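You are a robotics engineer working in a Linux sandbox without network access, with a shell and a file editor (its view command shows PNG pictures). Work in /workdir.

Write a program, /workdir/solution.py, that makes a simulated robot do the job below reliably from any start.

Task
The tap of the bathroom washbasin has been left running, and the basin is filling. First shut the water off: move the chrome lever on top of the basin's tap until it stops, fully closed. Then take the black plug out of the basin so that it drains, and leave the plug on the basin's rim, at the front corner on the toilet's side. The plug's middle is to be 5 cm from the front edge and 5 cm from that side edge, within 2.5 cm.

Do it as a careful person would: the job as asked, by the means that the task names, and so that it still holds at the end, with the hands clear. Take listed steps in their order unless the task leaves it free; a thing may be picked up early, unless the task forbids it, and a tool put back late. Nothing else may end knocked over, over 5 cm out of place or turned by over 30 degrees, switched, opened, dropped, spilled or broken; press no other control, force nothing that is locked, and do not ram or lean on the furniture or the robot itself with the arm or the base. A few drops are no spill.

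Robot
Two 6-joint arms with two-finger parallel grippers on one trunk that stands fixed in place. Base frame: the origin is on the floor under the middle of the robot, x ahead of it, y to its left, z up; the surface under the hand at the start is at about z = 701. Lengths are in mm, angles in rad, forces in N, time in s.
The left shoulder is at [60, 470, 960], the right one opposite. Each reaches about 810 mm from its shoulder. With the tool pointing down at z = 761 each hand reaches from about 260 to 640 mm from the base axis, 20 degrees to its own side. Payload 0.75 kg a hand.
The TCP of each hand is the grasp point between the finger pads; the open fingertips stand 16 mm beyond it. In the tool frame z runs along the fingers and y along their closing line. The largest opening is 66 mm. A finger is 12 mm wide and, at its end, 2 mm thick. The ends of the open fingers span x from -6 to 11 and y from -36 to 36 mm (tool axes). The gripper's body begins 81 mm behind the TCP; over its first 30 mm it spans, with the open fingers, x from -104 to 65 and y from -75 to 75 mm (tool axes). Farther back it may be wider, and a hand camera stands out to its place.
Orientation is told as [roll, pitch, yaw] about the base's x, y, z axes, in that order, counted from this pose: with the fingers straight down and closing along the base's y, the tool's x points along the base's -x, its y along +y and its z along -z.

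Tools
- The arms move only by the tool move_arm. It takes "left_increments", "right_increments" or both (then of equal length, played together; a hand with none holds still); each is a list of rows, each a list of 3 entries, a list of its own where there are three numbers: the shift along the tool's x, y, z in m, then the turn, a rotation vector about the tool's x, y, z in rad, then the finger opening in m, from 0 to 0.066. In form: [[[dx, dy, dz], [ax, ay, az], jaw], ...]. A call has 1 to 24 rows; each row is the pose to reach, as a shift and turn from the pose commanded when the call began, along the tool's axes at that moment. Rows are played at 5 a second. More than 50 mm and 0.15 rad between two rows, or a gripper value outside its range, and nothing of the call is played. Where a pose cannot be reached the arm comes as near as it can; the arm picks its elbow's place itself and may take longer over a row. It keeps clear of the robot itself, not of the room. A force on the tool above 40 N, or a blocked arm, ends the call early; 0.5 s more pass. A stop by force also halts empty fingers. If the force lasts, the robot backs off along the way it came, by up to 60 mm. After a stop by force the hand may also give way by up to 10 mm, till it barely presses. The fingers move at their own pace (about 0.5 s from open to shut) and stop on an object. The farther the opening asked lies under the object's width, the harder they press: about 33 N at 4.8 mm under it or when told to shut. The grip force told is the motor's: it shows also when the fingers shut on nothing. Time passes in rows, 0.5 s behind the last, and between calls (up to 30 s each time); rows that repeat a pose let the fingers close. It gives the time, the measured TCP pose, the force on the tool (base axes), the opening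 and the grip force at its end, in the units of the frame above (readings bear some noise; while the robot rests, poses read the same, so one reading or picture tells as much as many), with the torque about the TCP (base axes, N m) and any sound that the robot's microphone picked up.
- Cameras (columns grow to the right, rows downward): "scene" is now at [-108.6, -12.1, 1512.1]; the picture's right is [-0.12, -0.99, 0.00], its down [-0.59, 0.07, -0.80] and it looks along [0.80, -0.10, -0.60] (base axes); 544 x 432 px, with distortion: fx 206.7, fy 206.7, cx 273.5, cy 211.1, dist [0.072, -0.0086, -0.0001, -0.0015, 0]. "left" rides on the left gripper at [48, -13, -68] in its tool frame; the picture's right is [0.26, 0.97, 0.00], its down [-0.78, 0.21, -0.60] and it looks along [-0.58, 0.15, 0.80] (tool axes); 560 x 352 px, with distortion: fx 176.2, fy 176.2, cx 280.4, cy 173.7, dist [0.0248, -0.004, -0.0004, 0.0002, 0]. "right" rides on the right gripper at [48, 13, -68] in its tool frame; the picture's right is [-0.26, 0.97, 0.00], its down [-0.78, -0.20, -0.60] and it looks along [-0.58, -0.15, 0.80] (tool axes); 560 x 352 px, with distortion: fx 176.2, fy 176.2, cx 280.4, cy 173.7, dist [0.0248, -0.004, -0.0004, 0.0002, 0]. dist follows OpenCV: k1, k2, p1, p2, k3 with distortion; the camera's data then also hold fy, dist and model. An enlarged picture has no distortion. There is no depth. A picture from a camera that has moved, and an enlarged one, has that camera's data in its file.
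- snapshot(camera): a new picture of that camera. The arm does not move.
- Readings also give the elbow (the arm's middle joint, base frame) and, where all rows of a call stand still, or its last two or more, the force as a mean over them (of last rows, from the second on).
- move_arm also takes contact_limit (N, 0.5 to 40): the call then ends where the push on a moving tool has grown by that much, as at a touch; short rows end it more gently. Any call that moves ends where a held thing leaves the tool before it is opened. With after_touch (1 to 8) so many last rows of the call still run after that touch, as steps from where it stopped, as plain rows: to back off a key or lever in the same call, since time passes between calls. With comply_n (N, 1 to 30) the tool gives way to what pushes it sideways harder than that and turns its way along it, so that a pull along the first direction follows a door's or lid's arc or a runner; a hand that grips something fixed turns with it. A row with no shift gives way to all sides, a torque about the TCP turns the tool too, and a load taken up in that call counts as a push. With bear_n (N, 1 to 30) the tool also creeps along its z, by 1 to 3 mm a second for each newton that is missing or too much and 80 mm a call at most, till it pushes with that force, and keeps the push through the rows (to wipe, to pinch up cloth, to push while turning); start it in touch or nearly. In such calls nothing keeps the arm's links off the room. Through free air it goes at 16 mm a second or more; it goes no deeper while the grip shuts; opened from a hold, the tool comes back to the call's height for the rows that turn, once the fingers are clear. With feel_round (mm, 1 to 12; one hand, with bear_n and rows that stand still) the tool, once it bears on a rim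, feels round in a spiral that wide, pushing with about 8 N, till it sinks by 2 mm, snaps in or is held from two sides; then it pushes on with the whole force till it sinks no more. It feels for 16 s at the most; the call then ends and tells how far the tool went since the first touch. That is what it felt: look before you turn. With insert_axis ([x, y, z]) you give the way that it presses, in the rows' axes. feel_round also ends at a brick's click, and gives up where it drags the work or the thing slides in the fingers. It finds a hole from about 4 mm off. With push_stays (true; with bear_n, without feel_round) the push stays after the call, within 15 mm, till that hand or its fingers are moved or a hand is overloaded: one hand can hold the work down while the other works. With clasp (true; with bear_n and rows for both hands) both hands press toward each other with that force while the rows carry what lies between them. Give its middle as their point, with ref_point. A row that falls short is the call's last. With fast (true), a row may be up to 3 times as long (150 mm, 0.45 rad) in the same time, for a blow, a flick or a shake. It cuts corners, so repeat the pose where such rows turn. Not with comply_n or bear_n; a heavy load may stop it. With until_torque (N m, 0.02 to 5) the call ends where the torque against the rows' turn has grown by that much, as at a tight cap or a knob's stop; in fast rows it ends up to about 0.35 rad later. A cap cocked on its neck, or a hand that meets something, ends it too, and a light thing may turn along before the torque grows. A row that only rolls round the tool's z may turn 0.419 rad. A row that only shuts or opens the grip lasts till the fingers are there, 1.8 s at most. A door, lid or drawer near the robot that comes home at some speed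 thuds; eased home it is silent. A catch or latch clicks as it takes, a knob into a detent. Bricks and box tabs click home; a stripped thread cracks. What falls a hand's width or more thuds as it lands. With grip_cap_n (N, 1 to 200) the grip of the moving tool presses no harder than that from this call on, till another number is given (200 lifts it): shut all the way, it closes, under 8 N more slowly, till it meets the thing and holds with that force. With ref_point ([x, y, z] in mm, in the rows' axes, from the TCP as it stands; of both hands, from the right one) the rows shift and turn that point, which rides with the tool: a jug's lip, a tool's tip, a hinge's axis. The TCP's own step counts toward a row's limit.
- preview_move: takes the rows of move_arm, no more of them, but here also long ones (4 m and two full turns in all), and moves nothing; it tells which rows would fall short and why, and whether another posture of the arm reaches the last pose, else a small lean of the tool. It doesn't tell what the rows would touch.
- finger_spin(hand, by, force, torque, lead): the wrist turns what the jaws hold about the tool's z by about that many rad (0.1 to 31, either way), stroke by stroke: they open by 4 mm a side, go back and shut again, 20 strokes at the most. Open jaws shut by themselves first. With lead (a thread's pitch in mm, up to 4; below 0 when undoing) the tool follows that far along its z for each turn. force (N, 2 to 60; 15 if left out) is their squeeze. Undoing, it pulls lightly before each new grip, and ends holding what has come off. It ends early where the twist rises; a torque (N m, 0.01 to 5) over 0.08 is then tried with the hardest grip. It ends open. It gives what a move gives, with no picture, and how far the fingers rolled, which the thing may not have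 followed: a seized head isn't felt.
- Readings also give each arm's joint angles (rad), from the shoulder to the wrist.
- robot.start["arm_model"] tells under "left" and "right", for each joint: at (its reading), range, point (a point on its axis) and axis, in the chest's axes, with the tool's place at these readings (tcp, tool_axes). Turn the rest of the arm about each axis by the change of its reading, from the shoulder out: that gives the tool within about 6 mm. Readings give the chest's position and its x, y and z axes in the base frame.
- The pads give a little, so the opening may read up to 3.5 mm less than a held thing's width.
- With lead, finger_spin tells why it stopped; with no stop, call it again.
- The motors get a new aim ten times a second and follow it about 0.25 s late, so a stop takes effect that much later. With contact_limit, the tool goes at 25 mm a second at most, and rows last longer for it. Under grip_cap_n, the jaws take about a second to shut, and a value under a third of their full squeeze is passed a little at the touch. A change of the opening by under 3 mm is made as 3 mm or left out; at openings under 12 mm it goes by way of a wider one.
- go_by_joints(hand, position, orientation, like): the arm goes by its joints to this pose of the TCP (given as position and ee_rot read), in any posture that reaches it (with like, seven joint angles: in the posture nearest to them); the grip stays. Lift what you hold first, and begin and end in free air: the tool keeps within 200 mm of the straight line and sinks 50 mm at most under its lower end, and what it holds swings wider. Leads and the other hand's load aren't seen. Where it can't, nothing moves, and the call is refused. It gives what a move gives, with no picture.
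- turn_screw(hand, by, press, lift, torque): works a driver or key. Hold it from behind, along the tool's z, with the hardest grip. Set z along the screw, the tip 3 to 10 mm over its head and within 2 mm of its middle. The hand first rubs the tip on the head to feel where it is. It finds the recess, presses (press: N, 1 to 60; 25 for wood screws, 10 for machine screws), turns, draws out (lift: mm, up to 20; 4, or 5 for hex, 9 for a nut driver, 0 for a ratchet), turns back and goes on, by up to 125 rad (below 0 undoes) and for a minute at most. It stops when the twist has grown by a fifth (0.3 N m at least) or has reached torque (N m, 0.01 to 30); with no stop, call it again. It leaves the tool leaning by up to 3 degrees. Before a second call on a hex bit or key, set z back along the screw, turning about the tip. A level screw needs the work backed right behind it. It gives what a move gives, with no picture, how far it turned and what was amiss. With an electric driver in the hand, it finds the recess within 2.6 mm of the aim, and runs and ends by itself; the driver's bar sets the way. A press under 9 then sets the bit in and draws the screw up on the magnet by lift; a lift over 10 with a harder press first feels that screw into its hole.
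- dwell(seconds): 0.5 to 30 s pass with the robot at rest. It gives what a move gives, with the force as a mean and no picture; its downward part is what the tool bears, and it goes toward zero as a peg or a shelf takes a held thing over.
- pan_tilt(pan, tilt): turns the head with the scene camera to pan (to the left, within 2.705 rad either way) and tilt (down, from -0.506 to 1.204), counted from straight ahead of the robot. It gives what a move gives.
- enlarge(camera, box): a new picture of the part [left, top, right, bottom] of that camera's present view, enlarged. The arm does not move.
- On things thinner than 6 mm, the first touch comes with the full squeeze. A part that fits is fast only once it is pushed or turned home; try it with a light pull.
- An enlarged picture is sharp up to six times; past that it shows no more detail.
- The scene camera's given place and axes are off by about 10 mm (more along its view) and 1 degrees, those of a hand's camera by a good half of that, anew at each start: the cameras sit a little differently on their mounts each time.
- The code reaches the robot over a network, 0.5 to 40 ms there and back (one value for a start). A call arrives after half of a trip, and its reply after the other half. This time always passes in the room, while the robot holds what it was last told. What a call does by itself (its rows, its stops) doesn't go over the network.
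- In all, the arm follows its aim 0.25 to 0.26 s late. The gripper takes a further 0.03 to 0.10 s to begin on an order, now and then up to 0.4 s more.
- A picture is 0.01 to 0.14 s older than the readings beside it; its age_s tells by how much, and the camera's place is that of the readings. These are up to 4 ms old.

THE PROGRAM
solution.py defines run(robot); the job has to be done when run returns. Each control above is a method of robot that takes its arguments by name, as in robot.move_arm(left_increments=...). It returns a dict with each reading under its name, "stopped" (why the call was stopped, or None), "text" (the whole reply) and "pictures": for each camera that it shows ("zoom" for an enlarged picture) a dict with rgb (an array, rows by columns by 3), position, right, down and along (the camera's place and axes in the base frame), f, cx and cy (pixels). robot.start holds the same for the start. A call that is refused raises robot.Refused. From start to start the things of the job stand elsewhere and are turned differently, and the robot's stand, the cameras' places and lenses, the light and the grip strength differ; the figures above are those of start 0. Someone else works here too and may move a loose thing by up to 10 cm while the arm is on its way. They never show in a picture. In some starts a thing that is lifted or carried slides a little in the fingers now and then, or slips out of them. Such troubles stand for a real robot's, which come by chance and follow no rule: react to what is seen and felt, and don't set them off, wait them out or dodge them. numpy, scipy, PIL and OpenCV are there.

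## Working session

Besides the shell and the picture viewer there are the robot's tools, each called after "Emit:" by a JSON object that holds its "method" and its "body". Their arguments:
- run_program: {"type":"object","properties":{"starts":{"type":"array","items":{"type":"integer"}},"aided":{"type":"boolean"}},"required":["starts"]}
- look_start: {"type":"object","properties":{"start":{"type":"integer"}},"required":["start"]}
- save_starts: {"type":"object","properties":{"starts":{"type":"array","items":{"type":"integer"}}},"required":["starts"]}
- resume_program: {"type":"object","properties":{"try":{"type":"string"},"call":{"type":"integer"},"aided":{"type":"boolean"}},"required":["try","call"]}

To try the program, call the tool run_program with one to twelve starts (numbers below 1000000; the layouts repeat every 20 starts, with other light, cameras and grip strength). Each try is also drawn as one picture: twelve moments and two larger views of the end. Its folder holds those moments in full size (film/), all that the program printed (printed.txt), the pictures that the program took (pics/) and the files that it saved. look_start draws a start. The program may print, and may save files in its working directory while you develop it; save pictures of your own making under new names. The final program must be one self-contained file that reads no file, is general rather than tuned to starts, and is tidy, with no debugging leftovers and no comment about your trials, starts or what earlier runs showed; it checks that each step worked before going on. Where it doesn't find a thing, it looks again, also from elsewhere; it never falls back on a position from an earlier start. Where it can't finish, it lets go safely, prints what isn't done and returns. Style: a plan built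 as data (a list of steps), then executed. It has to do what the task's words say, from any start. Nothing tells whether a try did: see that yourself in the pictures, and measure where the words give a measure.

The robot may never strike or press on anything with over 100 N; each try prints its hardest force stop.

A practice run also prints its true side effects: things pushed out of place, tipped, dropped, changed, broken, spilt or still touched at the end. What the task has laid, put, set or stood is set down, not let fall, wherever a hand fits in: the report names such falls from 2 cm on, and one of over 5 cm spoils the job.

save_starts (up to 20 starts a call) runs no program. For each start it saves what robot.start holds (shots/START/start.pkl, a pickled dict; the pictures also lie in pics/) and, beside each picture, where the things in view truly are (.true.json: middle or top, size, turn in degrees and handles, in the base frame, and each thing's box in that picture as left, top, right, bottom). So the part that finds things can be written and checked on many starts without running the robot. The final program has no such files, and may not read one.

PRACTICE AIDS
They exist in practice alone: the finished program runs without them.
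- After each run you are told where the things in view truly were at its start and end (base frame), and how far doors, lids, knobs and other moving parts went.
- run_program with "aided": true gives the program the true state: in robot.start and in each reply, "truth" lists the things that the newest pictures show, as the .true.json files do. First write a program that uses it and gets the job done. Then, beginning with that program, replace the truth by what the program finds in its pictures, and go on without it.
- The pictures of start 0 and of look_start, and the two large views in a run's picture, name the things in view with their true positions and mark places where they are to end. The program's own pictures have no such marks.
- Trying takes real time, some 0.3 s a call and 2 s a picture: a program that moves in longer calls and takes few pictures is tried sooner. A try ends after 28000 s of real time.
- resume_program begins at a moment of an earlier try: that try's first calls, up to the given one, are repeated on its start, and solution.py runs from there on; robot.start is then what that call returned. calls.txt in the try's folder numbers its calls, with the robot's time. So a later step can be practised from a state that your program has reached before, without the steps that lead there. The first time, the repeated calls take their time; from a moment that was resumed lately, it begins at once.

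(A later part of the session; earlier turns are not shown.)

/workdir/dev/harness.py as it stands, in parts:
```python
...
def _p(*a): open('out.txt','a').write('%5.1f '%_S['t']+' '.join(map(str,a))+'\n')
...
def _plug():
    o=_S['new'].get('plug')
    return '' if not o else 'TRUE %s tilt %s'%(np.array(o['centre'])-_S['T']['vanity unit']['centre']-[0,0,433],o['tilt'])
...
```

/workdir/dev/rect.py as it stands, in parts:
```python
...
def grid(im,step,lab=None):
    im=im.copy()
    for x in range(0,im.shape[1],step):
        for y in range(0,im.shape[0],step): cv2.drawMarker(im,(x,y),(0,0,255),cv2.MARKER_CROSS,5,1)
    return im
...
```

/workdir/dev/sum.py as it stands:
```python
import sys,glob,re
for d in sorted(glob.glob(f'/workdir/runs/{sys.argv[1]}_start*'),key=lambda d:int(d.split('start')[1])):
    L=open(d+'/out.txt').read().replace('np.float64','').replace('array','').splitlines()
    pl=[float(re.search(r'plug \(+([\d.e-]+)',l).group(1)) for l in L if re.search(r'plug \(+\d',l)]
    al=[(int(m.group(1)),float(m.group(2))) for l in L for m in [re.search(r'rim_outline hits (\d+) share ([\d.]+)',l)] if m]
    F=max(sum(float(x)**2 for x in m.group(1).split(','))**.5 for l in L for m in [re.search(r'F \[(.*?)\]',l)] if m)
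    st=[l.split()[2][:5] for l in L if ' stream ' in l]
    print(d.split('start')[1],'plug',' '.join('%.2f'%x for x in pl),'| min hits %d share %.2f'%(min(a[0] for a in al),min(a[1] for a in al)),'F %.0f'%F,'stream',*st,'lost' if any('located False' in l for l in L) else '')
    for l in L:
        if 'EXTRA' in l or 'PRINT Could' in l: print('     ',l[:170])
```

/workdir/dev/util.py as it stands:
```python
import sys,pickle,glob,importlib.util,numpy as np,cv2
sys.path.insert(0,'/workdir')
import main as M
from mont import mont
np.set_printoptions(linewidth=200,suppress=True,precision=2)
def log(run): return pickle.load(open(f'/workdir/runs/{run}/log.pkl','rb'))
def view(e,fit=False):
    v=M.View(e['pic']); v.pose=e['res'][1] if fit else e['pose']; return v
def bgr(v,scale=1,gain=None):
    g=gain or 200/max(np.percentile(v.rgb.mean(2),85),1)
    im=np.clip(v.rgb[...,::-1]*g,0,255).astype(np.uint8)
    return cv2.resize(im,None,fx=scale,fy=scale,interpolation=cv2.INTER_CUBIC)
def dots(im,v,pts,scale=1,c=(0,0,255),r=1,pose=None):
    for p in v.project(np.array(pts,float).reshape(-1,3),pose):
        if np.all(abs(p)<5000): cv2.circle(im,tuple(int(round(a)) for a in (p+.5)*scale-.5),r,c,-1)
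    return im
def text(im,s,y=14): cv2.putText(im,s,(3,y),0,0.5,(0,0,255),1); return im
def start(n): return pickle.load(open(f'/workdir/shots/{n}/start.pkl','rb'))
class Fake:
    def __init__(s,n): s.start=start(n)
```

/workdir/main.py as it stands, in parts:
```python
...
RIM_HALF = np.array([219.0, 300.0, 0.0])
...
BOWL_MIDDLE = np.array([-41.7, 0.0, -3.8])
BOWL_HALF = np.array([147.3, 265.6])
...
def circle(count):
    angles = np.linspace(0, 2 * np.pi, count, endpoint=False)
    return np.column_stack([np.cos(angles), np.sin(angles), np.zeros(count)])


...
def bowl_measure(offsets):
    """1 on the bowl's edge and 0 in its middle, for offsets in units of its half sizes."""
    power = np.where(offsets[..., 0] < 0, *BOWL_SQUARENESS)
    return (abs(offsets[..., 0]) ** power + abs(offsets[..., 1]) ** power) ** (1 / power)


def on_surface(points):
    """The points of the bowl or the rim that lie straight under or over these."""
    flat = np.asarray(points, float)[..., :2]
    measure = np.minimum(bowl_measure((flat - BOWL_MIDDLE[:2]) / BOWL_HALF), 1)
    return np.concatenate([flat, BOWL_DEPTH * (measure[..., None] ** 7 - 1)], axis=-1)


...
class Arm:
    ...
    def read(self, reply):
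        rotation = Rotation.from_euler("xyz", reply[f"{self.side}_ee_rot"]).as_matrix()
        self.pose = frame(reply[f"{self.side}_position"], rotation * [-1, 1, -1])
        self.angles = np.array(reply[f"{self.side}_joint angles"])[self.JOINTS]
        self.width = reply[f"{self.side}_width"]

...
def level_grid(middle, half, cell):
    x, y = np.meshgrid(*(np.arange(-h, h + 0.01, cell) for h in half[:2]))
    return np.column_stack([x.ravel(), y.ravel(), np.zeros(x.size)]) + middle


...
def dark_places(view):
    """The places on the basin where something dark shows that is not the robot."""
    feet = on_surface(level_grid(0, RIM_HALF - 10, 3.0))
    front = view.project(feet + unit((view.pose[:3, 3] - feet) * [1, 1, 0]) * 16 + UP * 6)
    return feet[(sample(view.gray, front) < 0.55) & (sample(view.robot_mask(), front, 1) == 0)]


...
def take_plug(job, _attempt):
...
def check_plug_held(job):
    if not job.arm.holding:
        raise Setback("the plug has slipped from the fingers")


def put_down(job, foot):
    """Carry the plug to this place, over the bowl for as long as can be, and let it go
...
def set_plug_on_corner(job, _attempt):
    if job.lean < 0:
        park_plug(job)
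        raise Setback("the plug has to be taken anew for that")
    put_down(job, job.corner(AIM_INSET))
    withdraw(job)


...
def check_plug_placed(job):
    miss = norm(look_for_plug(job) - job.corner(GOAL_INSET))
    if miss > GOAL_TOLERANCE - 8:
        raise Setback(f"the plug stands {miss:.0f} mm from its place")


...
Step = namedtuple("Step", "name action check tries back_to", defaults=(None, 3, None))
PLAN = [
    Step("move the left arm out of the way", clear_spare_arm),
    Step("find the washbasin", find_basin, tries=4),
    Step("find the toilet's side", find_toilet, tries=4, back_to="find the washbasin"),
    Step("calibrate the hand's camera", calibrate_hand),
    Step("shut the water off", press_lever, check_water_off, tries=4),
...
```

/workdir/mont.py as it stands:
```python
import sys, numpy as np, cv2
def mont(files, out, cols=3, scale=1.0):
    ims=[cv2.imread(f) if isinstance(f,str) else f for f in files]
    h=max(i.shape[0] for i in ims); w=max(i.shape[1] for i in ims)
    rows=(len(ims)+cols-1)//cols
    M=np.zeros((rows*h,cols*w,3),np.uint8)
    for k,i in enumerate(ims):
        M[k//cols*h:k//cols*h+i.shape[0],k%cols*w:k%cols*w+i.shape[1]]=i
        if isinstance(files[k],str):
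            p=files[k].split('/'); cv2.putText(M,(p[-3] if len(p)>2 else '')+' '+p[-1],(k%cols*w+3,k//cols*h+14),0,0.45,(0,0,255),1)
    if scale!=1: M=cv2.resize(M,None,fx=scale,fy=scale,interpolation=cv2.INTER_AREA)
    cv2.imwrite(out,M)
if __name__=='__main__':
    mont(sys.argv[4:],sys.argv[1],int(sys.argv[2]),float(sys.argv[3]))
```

Emit:
{"method": "run_program", "body": {"starts": [22,23,26,27], "aided": true}}

```text
start 22: the program ran to its end; ended at 214 s after 156 calls; force stops 0; side effects: vanity drain plug tipped; vanity drain plug was dropped, not set down; picture: runs/012_start22/film.png
truly, at the start (base frame, mm): bathroom basin lever middle [628.0, -230.0, 991.0], turned to 20.0 degrees (shut 0.0, open 22.0); plug middle [486.0, -242.0, 714.0], turned 89.0 degrees; vanity unit middle [497.0, -230.0, 420.0], turned -90.0 degrees; bathroom light switch middle [194.0, -699.0, 1204.0], turned to 50.0 degrees (shut 0.0, open 50.0); medicine cabinet right door middle [529.0, 413.0, 1524.0], turned to 0.0 degrees (shut 0.0, open 105.0)
truly, at the end (base frame, mm): bathroom basin lever middle [623.0, -230.0, 986.0], turned to -0.0 degrees (shut 0.0, open 22.0); plug middle [512.0, -78.0, 727.0], turned 148.0 degrees; vanity unit middle [497.0, -230.0, 420.0], turned -90.0 degrees; medicine cabinet right door middle [529.0, 413.0, 1524.0], turned to 0.0 degrees (shut 0.0, open 105.0)
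truly, parts that move: bathroom basin lever turns from 0 (shut) to 22 (open) degrees: 20 at the start, -0 to 20 on the way, -0 at the end; bathroom light switch turns from 0 (shut) to 50 (open) degrees: 50 at the start, 50 to 50 on the way, 50 at the end; medicine cabinet right door turns from 0 (shut) to 105 (open) degrees: 0 at the start, 0 to 0 on the way, 0 at the end; right vanity unit door turns from 0 (shut) to 108 (open) degrees: 0 at the start, 0 to 0 on the way, 0 at the end; left vanity unit door turns from 0 (shut) to 108 (open) degrees: 0 at the start, 0 to 0 on the way, 0 at the end
Done: the water is off, the basin has drained and the plug is on the rim.

start 23: the program ran to its end; ended at 60 s after 46 calls; force stops 0; side effects: vanity drain plug tipped; vanity drain plug was dropped, not set down; picture: runs/012_start23/film.png
truly, at the start (base frame, mm): bathroom basin lever middle [628.0, -230.0, 991.0], turned to 20.0 degrees (shut 0.0, open 22.0); plug middle [486.0, -243.0, 714.0], turned -91.0 degrees; vanity unit middle [497.0, -230.0, 420.0], turned -90.0 degrees; bathroom light switch middle [194.0, -699.0, 1204.0], turned to 50.0 degrees (shut 0.0, open 50.0); medicine cabinet right door middle [529.0, 413.0, 1524.0], turned to 0.0 degrees (shut 0.0, open 105.0)
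truly, at the end (base frame, mm): bathroom basin lever middle [623.0, -230.0, 986.0], turned to -0.0 degrees (shut 0.0, open 22.0); plug middle [415.0, -265.0, 717.0], turned 41.0 degrees; vanity unit middle [497.0, -230.0, 420.0], turned -90.0 degrees; medicine cabinet right door middle [529.0, 413.0, 1524.0], turned to 0.0 degrees (shut 0.0, open 105.0)
truly, parts that move: bathroom basin lever turns from 0 (shut) to 22 (open) degrees: 20 at the start, -0 to 20 on the way, -0 at the end; bathroom light switch turns from 0 (shut) to 50 (open) degrees: 50 at the start, 50 to 50 on the way, 50 at the end; medicine cabinet right door turns from 0 (shut) to 105 (open) degrees: 0 at the start, 0 to 0 on the way, 0 at the end; right vanity unit door turns from 0 (shut) to 108 (open) degrees: 0 at the start, 0 to 0 on the way, 0 at the end; left vanity unit door turns from 0 (shut) to 108 (open) degrees: 0 at the start, 0 to 0 on the way, 0 at the end
Done: the water is off, the basin has drained and the plug is on the rim.

start 26: the program ran to its end; ended at 120 s after 90 calls; force stops 0; side effects: vanity drain plug tipped; vanity drain plug was dropped, not set down; picture: runs/012_start26/film.png
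truly, at the start (base frame, mm): bathroom basin lever middle [578.0, -230.0, 991.0], turned to 20.0 degrees (shut 0.0, open 22.0); plug middle [421.0, -230.0, 714.0], turned 0.0 degrees; vanity unit middle [447.0, -230.0, 420.0], turned -90.0 degrees
truly, at the end (base frame, mm): bathroom basin lever middle [573.0, -230.0, 986.0], turned to -0.0 degrees (shut 0.0, open 22.0); plug middle [345.0, -223.0, 717.0], turned 76.0 degrees; vanity unit middle [447.0, -230.0, 420.0], turned -90.0 degrees; medicine cabinet right door middle [479.0, 413.0, 1524.0], turned to 0.0 degrees (shut 0.0, open 105.0)
truly, parts that move: bathroom basin lever turns from 0 (shut) to 22 (open) degrees: 20 at the start, -0 to 20 on the way, -0 at the end; medicine cabinet right door turns from 0 (shut) to 105 (open) degrees: 0 at the start, 0 to 0 on the way, 0 at the end; left vanity unit door turns from 0 (shut) to 108 (open) degrees: 0 at the start, 0 to 0 on the way, 0 at the end; right vanity unit door turns from 0 (shut) to 108 (open) degrees: 0 at the start, 0 to 0 on the way, 0 at the end
Done: the water is off, the basin has drained and the plug is on the rim.

start 27: the program ran to its end; ended at 61 s after 46 calls; force stops 0; side effects: vanity drain plug tipped; vanity drain plug was dropped, not set down; picture: runs/012_start27/film.png
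truly, at the start (base frame, mm): bathroom basin lever middle [578.0, -180.0, 991.0], turned to 20.0 degrees (shut 0.0, open 22.0); plug middle [416.0, -176.0, 714.0], turned 175.0 degrees; vanity unit middle [447.0, -180.0, 420.0], turned -90.0 degrees
truly, at the end (base frame, mm): bathroom basin lever middle [573.0, -180.0, 986.0], turned to -0.0 degrees (shut 0.0, open 22.0); plug middle [378.0, -192.0, 714.0], turned 77.0 degrees; vanity unit middle [447.0, -180.0, 420.0], turned -90.0 degrees; medicine cabinet right door middle [479.0, 463.0, 1524.0], turned to 0.0 degrees (shut 0.0, open 105.0)
truly, parts that move: bathroom basin lever turns from 0 (shut) to 22 (open) degrees: 20 at the start, -0 to 20 on the way, -0 at the end; medicine cabinet right door turns from 0 (shut) to 105 (open) degrees: 0 at the start, 0 to 0 on the way, 0 at the end; left vanity unit door turns from 0 (shut) to 108 (open) degrees: 0 at the start, 0 to 0 on the way, 0 at the end; right vanity unit door turns from 0 (shut) to 108 (open) degrees: 0 at the start, 0 to 0 on the way, 0 at the end
Done: the water is off, the basin has drained and the plug is on the rim.
```

```bash
cd /workdir && python3 dev/sum.py 012; grep -E "DROP|take" runs/012_start*/out.txt | cut -c10-110; grep -h DROP runs/012_start*/out.txt | tail -1
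```

```text
22 plug 0.91 0.63 0.83 0.82 0.71 0.89 0.90 0.74 0.08 0.08 0.77 0.54 0.08 0.08 0.73 0.71 1.00 1.00 0.88 0.78 0.78 0.00 1.00 0.48 0.08 | min hits 29 share 0.78 F 31 stream 0.004 
       36.7    EXTRA {'heard': 'thud, thud'} None
       58.6    EXTRA {'heard': 'thud'} None
      109.3    EXTRA {'heard': 'thud'} None
23 plug 0.92 0.64 0.07 | min hits 19 share 0.80 F 24 stream 0.008 lost
       39.6    EXTRA {'heard': 'thud, thud'} None
26 plug 0.87 0.73 0.96 0.96 0.68 0.69 0.73 0.99 0.99 0.74 0.09 | min hits 16 share 0.80 F 29 stream 0.004 lost
       36.6    EXTRA {'heard': 'thud'} None
       54.0    EXTRA {'stopped in row 5 (right hand)': 'the held thing left the tool; the commanded pose is now the measured one'} stopped in row 5 (right hand): the held thing
       77.3    EXTRA {'heard': 'thud'} None
       99.0    EXTRA {'heard': 'thud'} None
27 plug 0.98 0.67 0.23 | min hits 22 share 0.80 F 25 stream 0.005 lost
       40.0    EXTRA {'heard': 'thud'} None
start22/out.txt: 40.5 DROP from [-70.5   1.2  44.9] TRUE [ -79.  143. -136.] tilt 7 {'name': 'plug', 
start22/out.txt: 63.0 DROP from [-113.5  106.6   35.4] TRUE [ -52.  200. -129.] tilt 8 {'name': 'plug
start22/out.txt: 89.3 DROP from [-133.7  156.1   30.9] TRUE [-107.   96. -136.] tilt 7 {'name': 'plug
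start22/out.txt:114.4 DROP from [-130.9  184.6   27.3] TRUE [-118.  168. -130.] tilt 9 {'name': 'plug
start22/out.txt:141.4 DROP from [-174.  255.   22.] TRUE [-181.  260.    0.] tilt 0 {'name': 'plug', 
start22/out.txt:164.2 DROP from [-158.8  230.3   23.9] TRUE [-164.  226.    0.] tilt 0 {'name': 'plug
start22/out.txt:170.4 take the plug is no longer where it was
start22/out.txt:198.1 DROP from [-146.3  209.8   25.4] TRUE [  15.  152. -126.] tilt 83 {'name': 'plu
start23/out.txt: 43.4 DROP from [-67.5  -6.   45.5] TRUE [ -82.  -35. -136.] tilt 123 {'name': 'plug'
start26/out.txt: 40.5 DROP from [-67.5  -6.2  45.6] TRUE [ -96. -125. -136.] tilt 6 {'name': 'plug', 
start26/out.txt: 54.0 take stopped in row 5 (right hand): the held thing left the tool; the commanded
start26/out.txt: 81.8 DROP from [-109.1   95.9   36.4] TRUE [ -86.  145. -135.] tilt 8 {'name': 'plug
start26/out.txt:103.8 DROP from [-134.5  158.2   30.7] TRUE [-102.    7. -136.] tilt 123 {'name': 'pl
start27/out.txt: 43.8 DROP from [-66.6  -8.3  45.8] TRUE [ -69.  -12. -139.] tilt 180 {'name': 'plug'
 43.8 DROP from [-66.6  -8.3  45.8] TRUE [ -69.  -12. -139.] tilt 180 {'name': 'plug', 'centre': [378.0, -192.0, 714.0], 'size': [48.0, 48.0, 27.0], 'yaw': 77.0, 'tilt': 180, 'foot_top_z': [701.0, 728.0], 'handles': [[378.0, -192.0, 705.0]]}
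```

```bash
cd /workdir && awk '$1>=46 && $1<=60' runs/012_start26/out.txt | cut -c1-160; cat > dev/t9.py <<'E'
from util import *
ims=[]
for s in (22,23,26,27):
    E=[e for e in log(f'012_start{s}') if e['kind'] in('tip','tipz')]
    for e in [E[0]]+E[2::2]:
        im=bgr(view(e),0.55); ims.append(im[:200])
P=[e for e in log('012_start22') if e['kind']=='plug']
for k in (8,12,20,21,23):
    v=view(P[k]); im=bgr(v); dots(im,v,P[k]['res'][1]+M.circle(24)*24+M.UP*4); ims.append(cv2.resize(im,None,fx=.55,fy=.55,interpolation=cv2.INTER_AREA)[:200])
mont(ims,'/workdir/pics/a.png',5,1)
E
python3 dev/t9.py
```

```text
 46.3 move r [ 348.3 -356.5  768.8] err [-0.3  1.4 -0.1  0.1  0.1  0.2] F [-0.4, -0.2, 5.5] w 66.0 TRUE [ -96. -125. -136.] tilt 6
 46.3 plug (np.float64(0.677796047821707), array([ -95.1, -121.7, -137.8])) TRUE [ -96. -125. -136.] tilt 6 cpu 0.00
 47.2 move r [ 347.8 -352.1  754.8] err [ 1.2 -0.9  0.5  0.1 -0.1  0.1] F [-9.3, -3.4, 6.8] w 37.1 TRUE [ -96. -125. -136.] tilt 6
 48.3 move r [ 347.8 -352.1  736.8] err [ 0.3  0.6  0.4  0.1 -0.1 -0. ] F [-7.3, -2.5, 6.1] w 37.1 TRUE [ -96. -125. -136.] tilt 6
 49.9 push r [ 347.8 -352.1  721.8] err [ 1.9  1.7  6.5  0.  -0.2 -0.5] F [-14.1, -4.6, 24.8] w 37.7 TRUE [ -94. -124. -136.] tilt 5
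 50.8 push r [ 349.7 -350.4  730.3] err [ 0.  -0.1 -1.1 -0.2  0.1 -0.1] F [2.4, 0.1, -8.2] w 37.1 TRUE [ -93. -124. -136.] tilt 5
 52.1 grip 0 [ 349.7 -350.6  729.3] w 18.9 28.9 TRUE [ -94. -125. -136.] tilt 6
 54.0    EXTRA {'stopped in row 5 (right hand)': 'the held thing left the tool; the commanded pose is now the measured one'} stopped in row 5 (right hand): the 
 54.0 move r [ 347.8 -352.1  768.8] err [-3.3  0.6 -1.3 -0.2  0.2  0.4] F [2.4, 0.7, 1.2] w 0.0 TRUE [ -99. -124. -136.] tilt 6
 54.0 take stopped in row 5 (right hand): the held thing left the tool; the commanded pose is now the measured one
 56.3 move r [ 348.3 -356.5  908.4] err [-1.5 -1.8  1.   0.1 -0.1 -0.1] F [0.5, 0.7, -9.0] w 0.0 TRUE [ -99. -124. -136.] tilt 6
 59.0 move r [ 363.5 -391.5 1068.4] err [ 0.5  1.9 -0.7 -0.1 -0.1 -0.2] F [2.1, 0.0, -7.6] w 65.5 TRUE [ -99. -124. -136.] tilt 6
 59.0 plug (np.float64(0.6902338362509508), array([ -96.4, -125.6, -137.9])) TRUE [ -99. -124. -136.] tilt 6 cpu 0.00
 59.0 grasp [-24.2  24.2 -94. ] [ -97.3 -124.7   70. ] gap 22.6 cpu 0.13
```

View /workdir/pics/a.png

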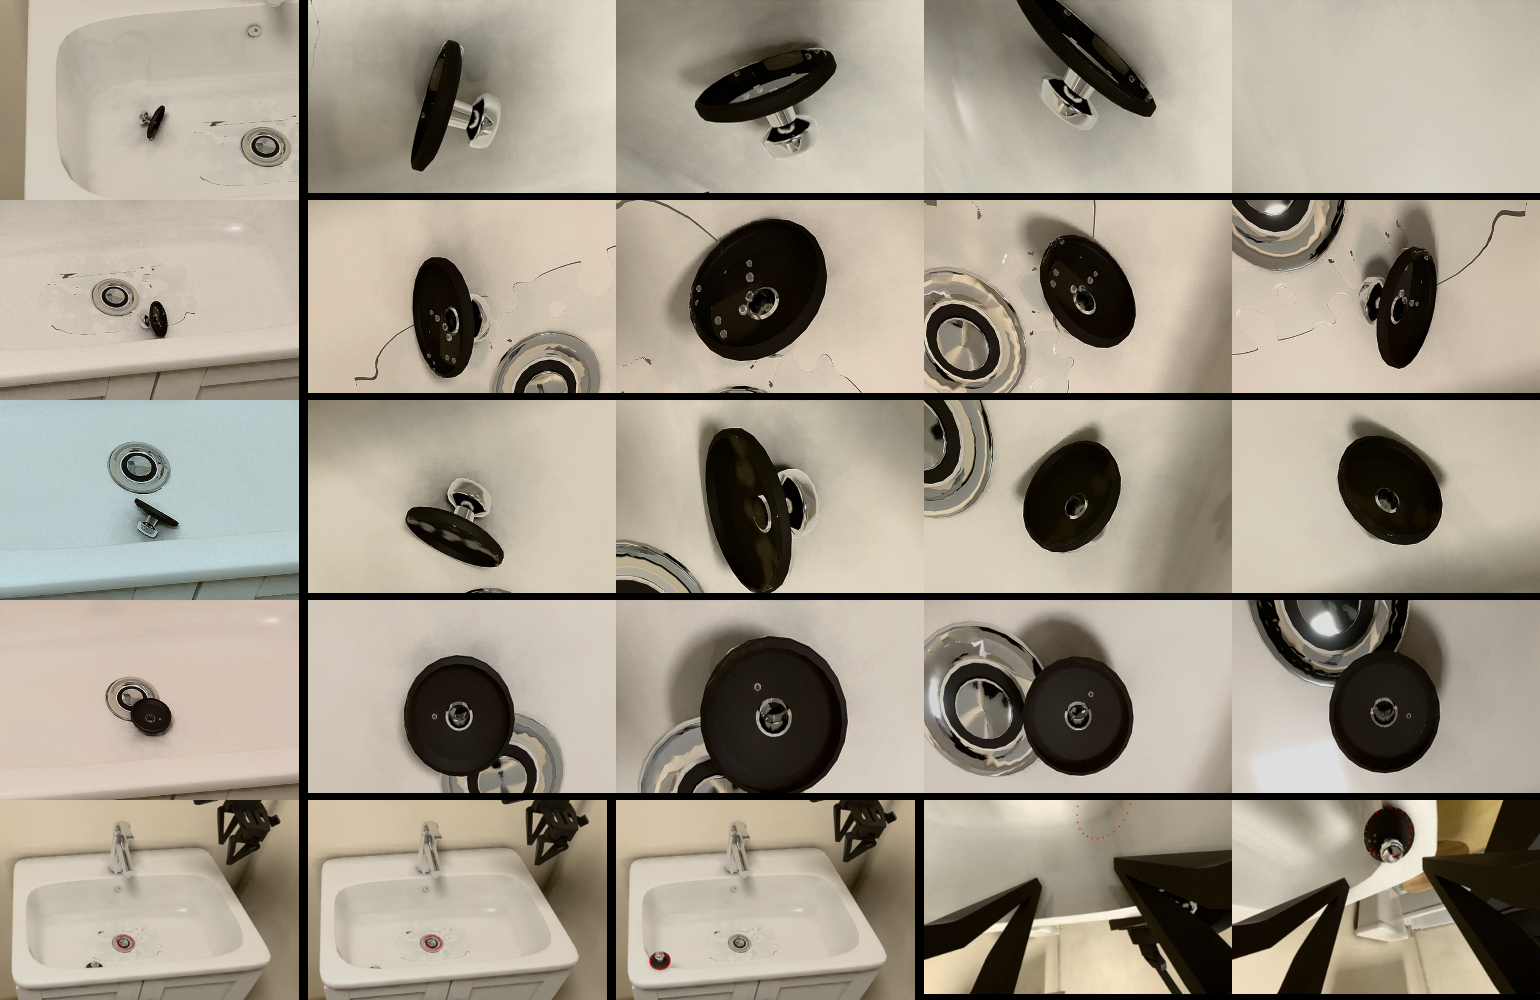

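```bash
cd /workdir && python3 - <<'E'
s=open('main.py').read()
def rep(a,b):
    global s
    assert s.count(a)==1,(s.count(a),a)
    s=s.replace(a,b)
rep('''    feet = on_surface(level_grid(0, RIM_HALF - 10, 3.0))
    front =''','''    grid = level_grid(0, RIM_HALF - 5, 3.0)
    overhanging = abs(bowl_measure((grid - BOWL_MIDDLE)[:, :2] / BOWL_HALF) - 0.96) < 0.04
    feet = np.r_[on_surface(grid), grid[overhanging]]
    front =''')
open('main.py','w').write(s)
E
cat > dev/stress.py <<'E'

def _stress(job,_):
    rng=np.random.default_rng(int(job.robot.start['pictures']['scene']['f']*100))
    for k in range(7):
        for a in range(5):
            try:
                take_plug(job,a); check_plug_held(job)
                if k%2==0: set_plug_on_corner(job,0); check_plug_placed(job); _p('PLACED',_plug())
                else:
                    f=on_surface([rng.uniform(-125,30),rng.uniform(-130,130),0]); _p('TARGET',f); put_down(job,f)
                break
            except Setback as s:
                _p('PRINT Could not',k,s,_plug())
                if _S['T']['plug']['tilt']>60: return
PLAN[5:]=[Step('stress',_stress,tries=1)]
E
cat main.py dev/harness.py dev/stress.py > solution.py
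```

```text
(no output)
```

Emit:
{"method": "run_program", "body": {"starts": [25,26,28,29,31,32,33,34,35,36], "aided": true}}

```text
start 25: the program ran to its end; ended at 224 s after 153 calls; force stops 1, the hardest at 40 N; side effects: none; picture: runs/013_start25/film.png
truly, at the start (base frame, mm): bathroom basin lever middle [578.0, -180.0, 991.0], turned to 20.0 degrees (shut 0.0, open 22.0); plug middle [407.0, -184.0, 714.0], turned 90.0 degrees; vanity unit middle [447.0, -180.0, 420.0], turned -90.0 degrees
truly, at the end (base frame, mm): bathroom basin lever middle [573.0, -180.0, 986.0], turned to -0.0 degrees (shut 0.0, open 22.0); plug middle [269.0, 73.0, 853.0], turned 115.0 degrees; vanity unit middle [447.0, -180.0, 420.0], turned -90.0 degrees; medicine cabinet right door middle [479.0, 463.0, 1524.0], turned to 0.0 degrees (shut 0.0, open 105.0)
truly, parts that move: bathroom basin lever turns from 0 (shut) to 22 (open) degrees: 20 at the start, -0 to 20 on the way, -0 at the end; medicine cabinet right door turns from 0 (shut) to 105 (open) degrees: 0 at the start, 0 to 0 on the way, 0 at the end; left vanity unit door turns from 0 (shut) to 108 (open) degrees: 0 at the start, 0 to 0 on the way, 0 at the end; right vanity unit door turns from 0 (shut) to 108 (open) degrees: 0 at the start, 0 to 0 on the way, 0 at the end
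Done: the water is off, the basin has drained and the plug is on the rim.

start 26: the program ran to its end; ended at 257 s after 176 calls; force stops 0; side effects: none; picture: runs/013_start26/film.png
truly, at the start (base frame, mm): bathroom basin lever middle [578.0, -230.0, 991.0], turned to 20.0 degrees (shut 0.0, open 22.0); plug middle [421.0, -230.0, 714.0], turned 0.0 degrees; vanity unit middle [447.0, -230.0, 420.0], turned -90.0 degrees
truly, at the end (base frame, mm): bathroom basin lever middle [573.0, -230.0, 986.0], turned to -0.0 degrees (shut 0.0, open 22.0); plug middle [273.0, 23.0, 853.0], turned 3.0 degrees; vanity unit middle [447.0, -230.0, 420.0], turned -90.0 degrees; medicine cabinet right door middle [479.0, 413.0, 1524.0], turned to 0.0 degrees (shut 0.0, open 105.0)
truly, parts that move: bathroom basin lever turns from 0 (shut) to 22 (open) degrees: 20 at the start, -0 to 20 on the way, -0 at the end; medicine cabinet right door turns from 0 (shut) to 105 (open) degrees: 0 at the start, 0 to 0 on the way, 0 at the end; left vanity unit door turns from 0 (shut) to 108 (open) degrees: 0 at the start, 0 to 0 on the way, 0 at the end; right vanity unit door turns from 0 (shut) to 108 (open) degrees: 0 at the start, 0 to 0 on the way, 0 at the end
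Done: the water is off, the basin has drained and the plug is on the rim.

start 28: the program ran to its end; ended at 229 s after 154 calls; force stops 0; side effects: none; picture: runs/013_start28/film.png
truly, at the start (base frame, mm): bathroom basin lever middle [678.0, -230.0, 991.0], turned to 20.0 degrees (shut 0.0, open 22.0); plug middle [511.0, -218.0, 714.0], turned 88.0 degrees; vanity unit middle [547.0, -230.0, 420.0], turned -90.0 degrees; bathroom light switch middle [244.0, -699.0, 1204.0], turned to 50.0 degrees (shut 0.0, open 50.0)
truly, at the end (base frame, mm): bathroom basin lever middle [673.0, -230.0, 986.0], turned to -0.0 degrees (shut 0.0, open 22.0); plug middle [378.0, 19.0, 853.0], turned 101.0 degrees; vanity unit middle [547.0, -230.0, 420.0], turned -90.0 degrees
truly, parts that move: bathroom basin lever turns from 0 (shut) to 22 (open) degrees: 20 at the start, -0 to 20 on the way, -0 at the end; bathroom light switch turns from 0 (shut) to 50 (open) degrees: 50 at the start, 50 to 50 on the way, 50 at the end; left vanity unit door turns from 0 (shut) to 108 (open) degrees: 0 at the start, 0 to 0 on the way, 0 at the end; right vanity unit door turns from 0 (shut) to 108 (open) degrees: 0 at the start, 0 to 0 on the way, 0 at the end
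Done: the water is off, the basin has drained and the plug is on the rim.

start 29: the program ran to its end; ended at 235 s after 160 calls; force stops 0; side effects: none; picture: runs/013_start29/film.png
truly, at the start (base frame, mm): bathroom basin lever middle [578.0, -180.0, 991.0], turned to 20.0 degrees (shut 0.0, open 22.0); plug middle [421.0, -180.0, 714.0], turned 0.0 degrees; vanity unit middle [447.0, -180.0, 420.0], turned -90.0 degrees
truly, at the end (base frame, mm): bathroom basin lever middle [573.0, -180.0, 986.0], turned to -0.0 degrees (shut 0.0, open 22.0); plug middle [273.0, 72.0, 853.0], turned -3.0 degrees; vanity unit middle [447.0, -180.0, 420.0], turned -90.0 degrees; medicine cabinet right door middle [479.0, 463.0, 1524.0], turned to 0.0 degrees (shut 0.0, open 105.0)
truly, parts that move: bathroom basin lever turns from 0 (shut) to 22 (open) degrees: 20 at the start, -0 to 20 on the way, -0 at the end; medicine cabinet right door turns from 0 (shut) to 105 (open) degrees: 0 at the start, 0 to 0 on the way, 0 at the end; left vanity unit door turns from 0 (shut) to 108 (open) degrees: 0 at the start, 0 to 0 on the way, 0 at the end; right vanity unit door turns from 0 (shut) to 108 (open) degrees: 0 at the start, 0 to 0 on the way, 0 at the end
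Done: the water is off, the basin has drained and the plug is on the rim.

start 31: the program ran to its end; ended at 235 s after 160 calls; force stops 1, the hardest at 40 N; side effects: none; picture: runs/013_start31/film.png
truly, at the start (base frame, mm): bathroom basin lever middle [578.0, -180.0, 991.0], turned to 20.0 degrees (shut 0.0, open 22.0); plug middle [432.0, -162.0, 714.0], turned 173.0 degrees; vanity unit middle [447.0, -180.0, 420.0], turned -90.0 degrees
truly, at the end (base frame, mm): bathroom basin lever middle [573.0, -180.0, 986.0], turned to -0.0 degrees (shut 0.0, open 22.0); plug middle [273.0, 70.0, 853.0], turned 166.0 degrees; vanity unit middle [447.0, -180.0, 420.0], turned -90.0 degrees; medicine cabinet right door middle [479.0, 463.0, 1524.0], turned to 0.0 degrees (shut 0.0, open 105.0)
truly, parts that move: bathroom basin lever turns from 0 (shut) to 22 (open) degrees: 20 at the start, -0 to 20 on the way, -0 at the end; medicine cabinet right door turns from 0 (shut) to 105 (open) degrees: 0 at the start, 0 to 0 on the way, 0 at the end; left vanity unit door turns from 0 (shut) to 108 (open) degrees: 0 at the start, 0 to 0 on the way, 0 at the end; right vanity unit door turns from 0 (shut) to 108 (open) degrees: 0 at the start, 0 to 0 on the way, 0 at the end
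Done: the water is off, the basin has drained and the plug is on the rim.

start 32: the program ran to its end; ended at 232 s after 161 calls; force stops 3, the hardest at 40 N; side effects: none; picture: runs/013_start32/film.png
truly, at the start (base frame, mm): bathroom basin lever middle [578.0, -180.0, 991.0], turned to 20.0 degrees (shut 0.0, open 22.0); plug middle [406.0, -197.0, 714.0], turned 1.0 degrees; vanity unit middle [447.0, -180.0, 420.0], turned -90.0 degrees; medicine cabinet right door middle [479.0, 463.0, 1524.0], turned to 0.0 degrees (shut 0.0, open 105.0)
truly, at the end (base frame, mm): bathroom basin lever middle [573.0, -180.0, 986.0], turned to -0.0 degrees (shut 0.0, open 22.0); plug middle [273.0, 71.0, 853.0], turned -31.0 degrees; vanity unit middle [447.0, -180.0, 420.0], turned -90.0 degrees; medicine cabinet right door middle [479.0, 463.0, 1524.0], turned to 0.0 degrees (shut 0.0, open 105.0)
truly, parts that move: bathroom basin lever turns from 0 (shut) to 22 (open) degrees: 20 at the start, -0 to 20 on the way, -0 at the end; medicine cabinet right door turns from 0 (shut) to 105 (open) degrees: 0 at the start, 0 to 0 on the way, 0 at the end; right vanity unit door turns from 0 (shut) to 108 (open) degrees: 0 at the start, 0 to 0 on the way, 0 at the end; left vanity unit door turns from 0 (shut) to 108 (open) degrees: 0 at the start, 0 to 0 on the way, 0 at the end
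Done: the water is off, the basin has drained and the plug is on the rim.

start 33: the program ran to its end; ended at 236 s after 163 calls; force stops 1, the hardest at 40 N; side effects: none; picture: runs/013_start33/film.png
truly, at the start (base frame, mm): bathroom basin lever middle [578.0, -180.0, 991.0], turned to 20.0 degrees (shut 0.0, open 22.0); plug middle [409.0, -166.0, 714.0], turned 88.0 degrees; vanity unit middle [447.0, -180.0, 420.0], turned -90.0 degrees; medicine cabinet right door middle [479.0, 463.0, 1524.0], turned to 0.0 degrees (shut 0.0, open 105.0)
truly, at the end (base frame, mm): bathroom basin lever middle [573.0, -180.0, 986.0], turned to -0.0 degrees (shut 0.0, open 22.0); plug middle [278.0, 80.0, 853.0], turned 70.0 degrees; vanity unit middle [447.0, -180.0, 420.0], turned -90.0 degrees; medicine cabinet right door middle [479.0, 463.0, 1524.0], turned to 0.0 degrees (shut 0.0, open 105.0)
truly, parts that move: bathroom basin lever turns from 0 (shut) to 22 (open) degrees: 20 at the start, -0 to 20 on the way, -0 at the end; medicine cabinet right door turns from 0 (shut) to 105 (open) degrees: 0 at the start, 0 to 0 on the way, 0 at the end; left vanity unit door turns from 0 (shut) to 108 (open) degrees: 0 at the start, 0 to 0 on the way, 0 at the end; right vanity unit door turns from 0 (shut) to 108 (open) degrees: 0 at the start, 0 to 0 on the way, 0 at the end
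Done: the water is off, the basin has drained and the plug is on the rim.

start 34: the program ran to its end; ended at 229 s after 160 calls; force stops 0; side effects: none; picture: runs/013_start34/film.png
truly, at the start (base frame, mm): bathroom basin lever middle [578.0, -180.0, 991.0], turned to 20.0 degrees (shut 0.0, open 22.0); plug middle [421.0, -180.0, 714.0], turned 0.0 degrees; vanity unit middle [447.0, -180.0, 420.0], turned -90.0 degrees; medicine cabinet right door middle [479.0, 463.0, 1524.0], turned to 0.0 degrees (shut 0.0, open 105.0)
truly, at the end (base frame, mm): bathroom basin lever middle [573.0, -180.0, 986.0], turned to -0.0 degrees (shut 0.0, open 22.0); plug middle [271.0, 78.0, 853.0], turned -17.0 degrees; vanity unit middle [447.0, -180.0, 420.0], turned -90.0 degrees; medicine cabinet right door middle [479.0, 463.0, 1524.0], turned to 0.0 degrees (shut 0.0, open 105.0)
truly, parts that move: bathroom basin lever turns from 0 (shut) to 22 (open) degrees: 20 at the start, -0 to 20 on the way, -0 at the end; medicine cabinet right door turns from 0 (shut) to 105 (open) degrees: 0 at the start, 0 to 0 on the way, 0 at the end; left vanity unit door turns from 0 (shut) to 108 (open) degrees: 0 at the start, 0 to 0 on the way, 0 at the end; right vanity unit door turns from 0 (shut) to 108 (open) degrees: 0 at the start, 0 to 0 on the way, 0 at the end
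Done: the water is off, the basin has drained and the plug is on the rim.

start 35: the program ran to its end; ended at 233 s after 163 calls; force stops 0; side effects: none; picture: runs/013_start35/film.png
truly, at the start (base frame, mm): bathroom basin lever middle [628.0, -230.0, 991.0], turned to 20.0 degrees (shut 0.0, open 22.0); plug middle [477.0, -238.0, 714.0], turned -90.0 degrees; vanity unit middle [497.0, -230.0, 420.0], turned -90.0 degrees; bathroom light switch middle [194.0, -699.0, 1204.0], turned to 50.0 degrees (shut 0.0, open 50.0); medicine cabinet right door middle [529.0, 413.0, 1524.0], turned to 0.0 degrees (shut 0.0, open 105.0)
truly, at the end (base frame, mm): bathroom basin lever middle [623.0, -230.0, 986.0], turned to -0.0 degrees (shut 0.0, open 22.0); plug middle [319.0, 17.0, 853.0], turned -36.0 degrees; vanity unit middle [497.0, -230.0, 420.0], turned -90.0 degrees; medicine cabinet right door middle [529.0, 413.0, 1524.0], turned to 0.0 degrees (shut 0.0, open 105.0)
truly, parts that move: bathroom basin lever turns from 0 (shut) to 22 (open) degrees: 20 at the start, -0 to 20 on the way, -0 at the end; bathroom light switch turns from 0 (shut) to 50 (open) degrees: 50 at the start, 50 to 50 on the way, 50 at the end; medicine cabinet right door turns from 0 (shut) to 105 (open) degrees: 0 at the start, 0 to 0 on the way, 0 at the end; right vanity unit door turns from 0 (shut) to 108 (open) degrees: 0 at the start, 0 to 0 on the way, 0 at the end; left vanity unit door turns from 0 (shut) to 108 (open) degrees: 0 at the start, 0 to 0 on the way, 0 at the end
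Done: the water is off, the basin has drained and the plug is on the rim.

start 36: the program ran to its end; ended at 255 s after 179 calls; force stops 0; side effects: none; picture: runs/013_start36/film.png
truly, at the start (base frame, mm): bathroom basin lever middle [628.0, -180.0, 991.0], turned to 20.0 degrees (shut 0.0, open 22.0); plug middle [471.0, -180.0, 714.0], turned 0.0 degrees; vanity unit middle [497.0, -180.0, 420.0], turned -90.0 degrees
truly, at the end (base frame, mm): bathroom basin lever middle [623.0, -180.0, 986.0], turned to -0.0 degrees (shut 0.0, open 22.0); plug middle [324.0, 71.0, 853.0], turned -37.0 degrees; vanity unit middle [497.0, -180.0, 420.0], turned -90.0 degrees
truly, parts that move: bathroom basin lever turns from 0 (shut) to 22 (open) degrees: 20 at the start, -0 to 20 on the way, -0 at the end; left vanity unit door turns from 0 (shut) to 108 (open) degrees: 0 at the start, 0 to 0 on the way, 0 at the end; right vanity unit door turns from 0 (shut) to 108 (open) degrees: 0 at the start, 0 to 0 on the way, 0 at the end
Done: the water is off, the basin has drained and the plug is on the rim.
```

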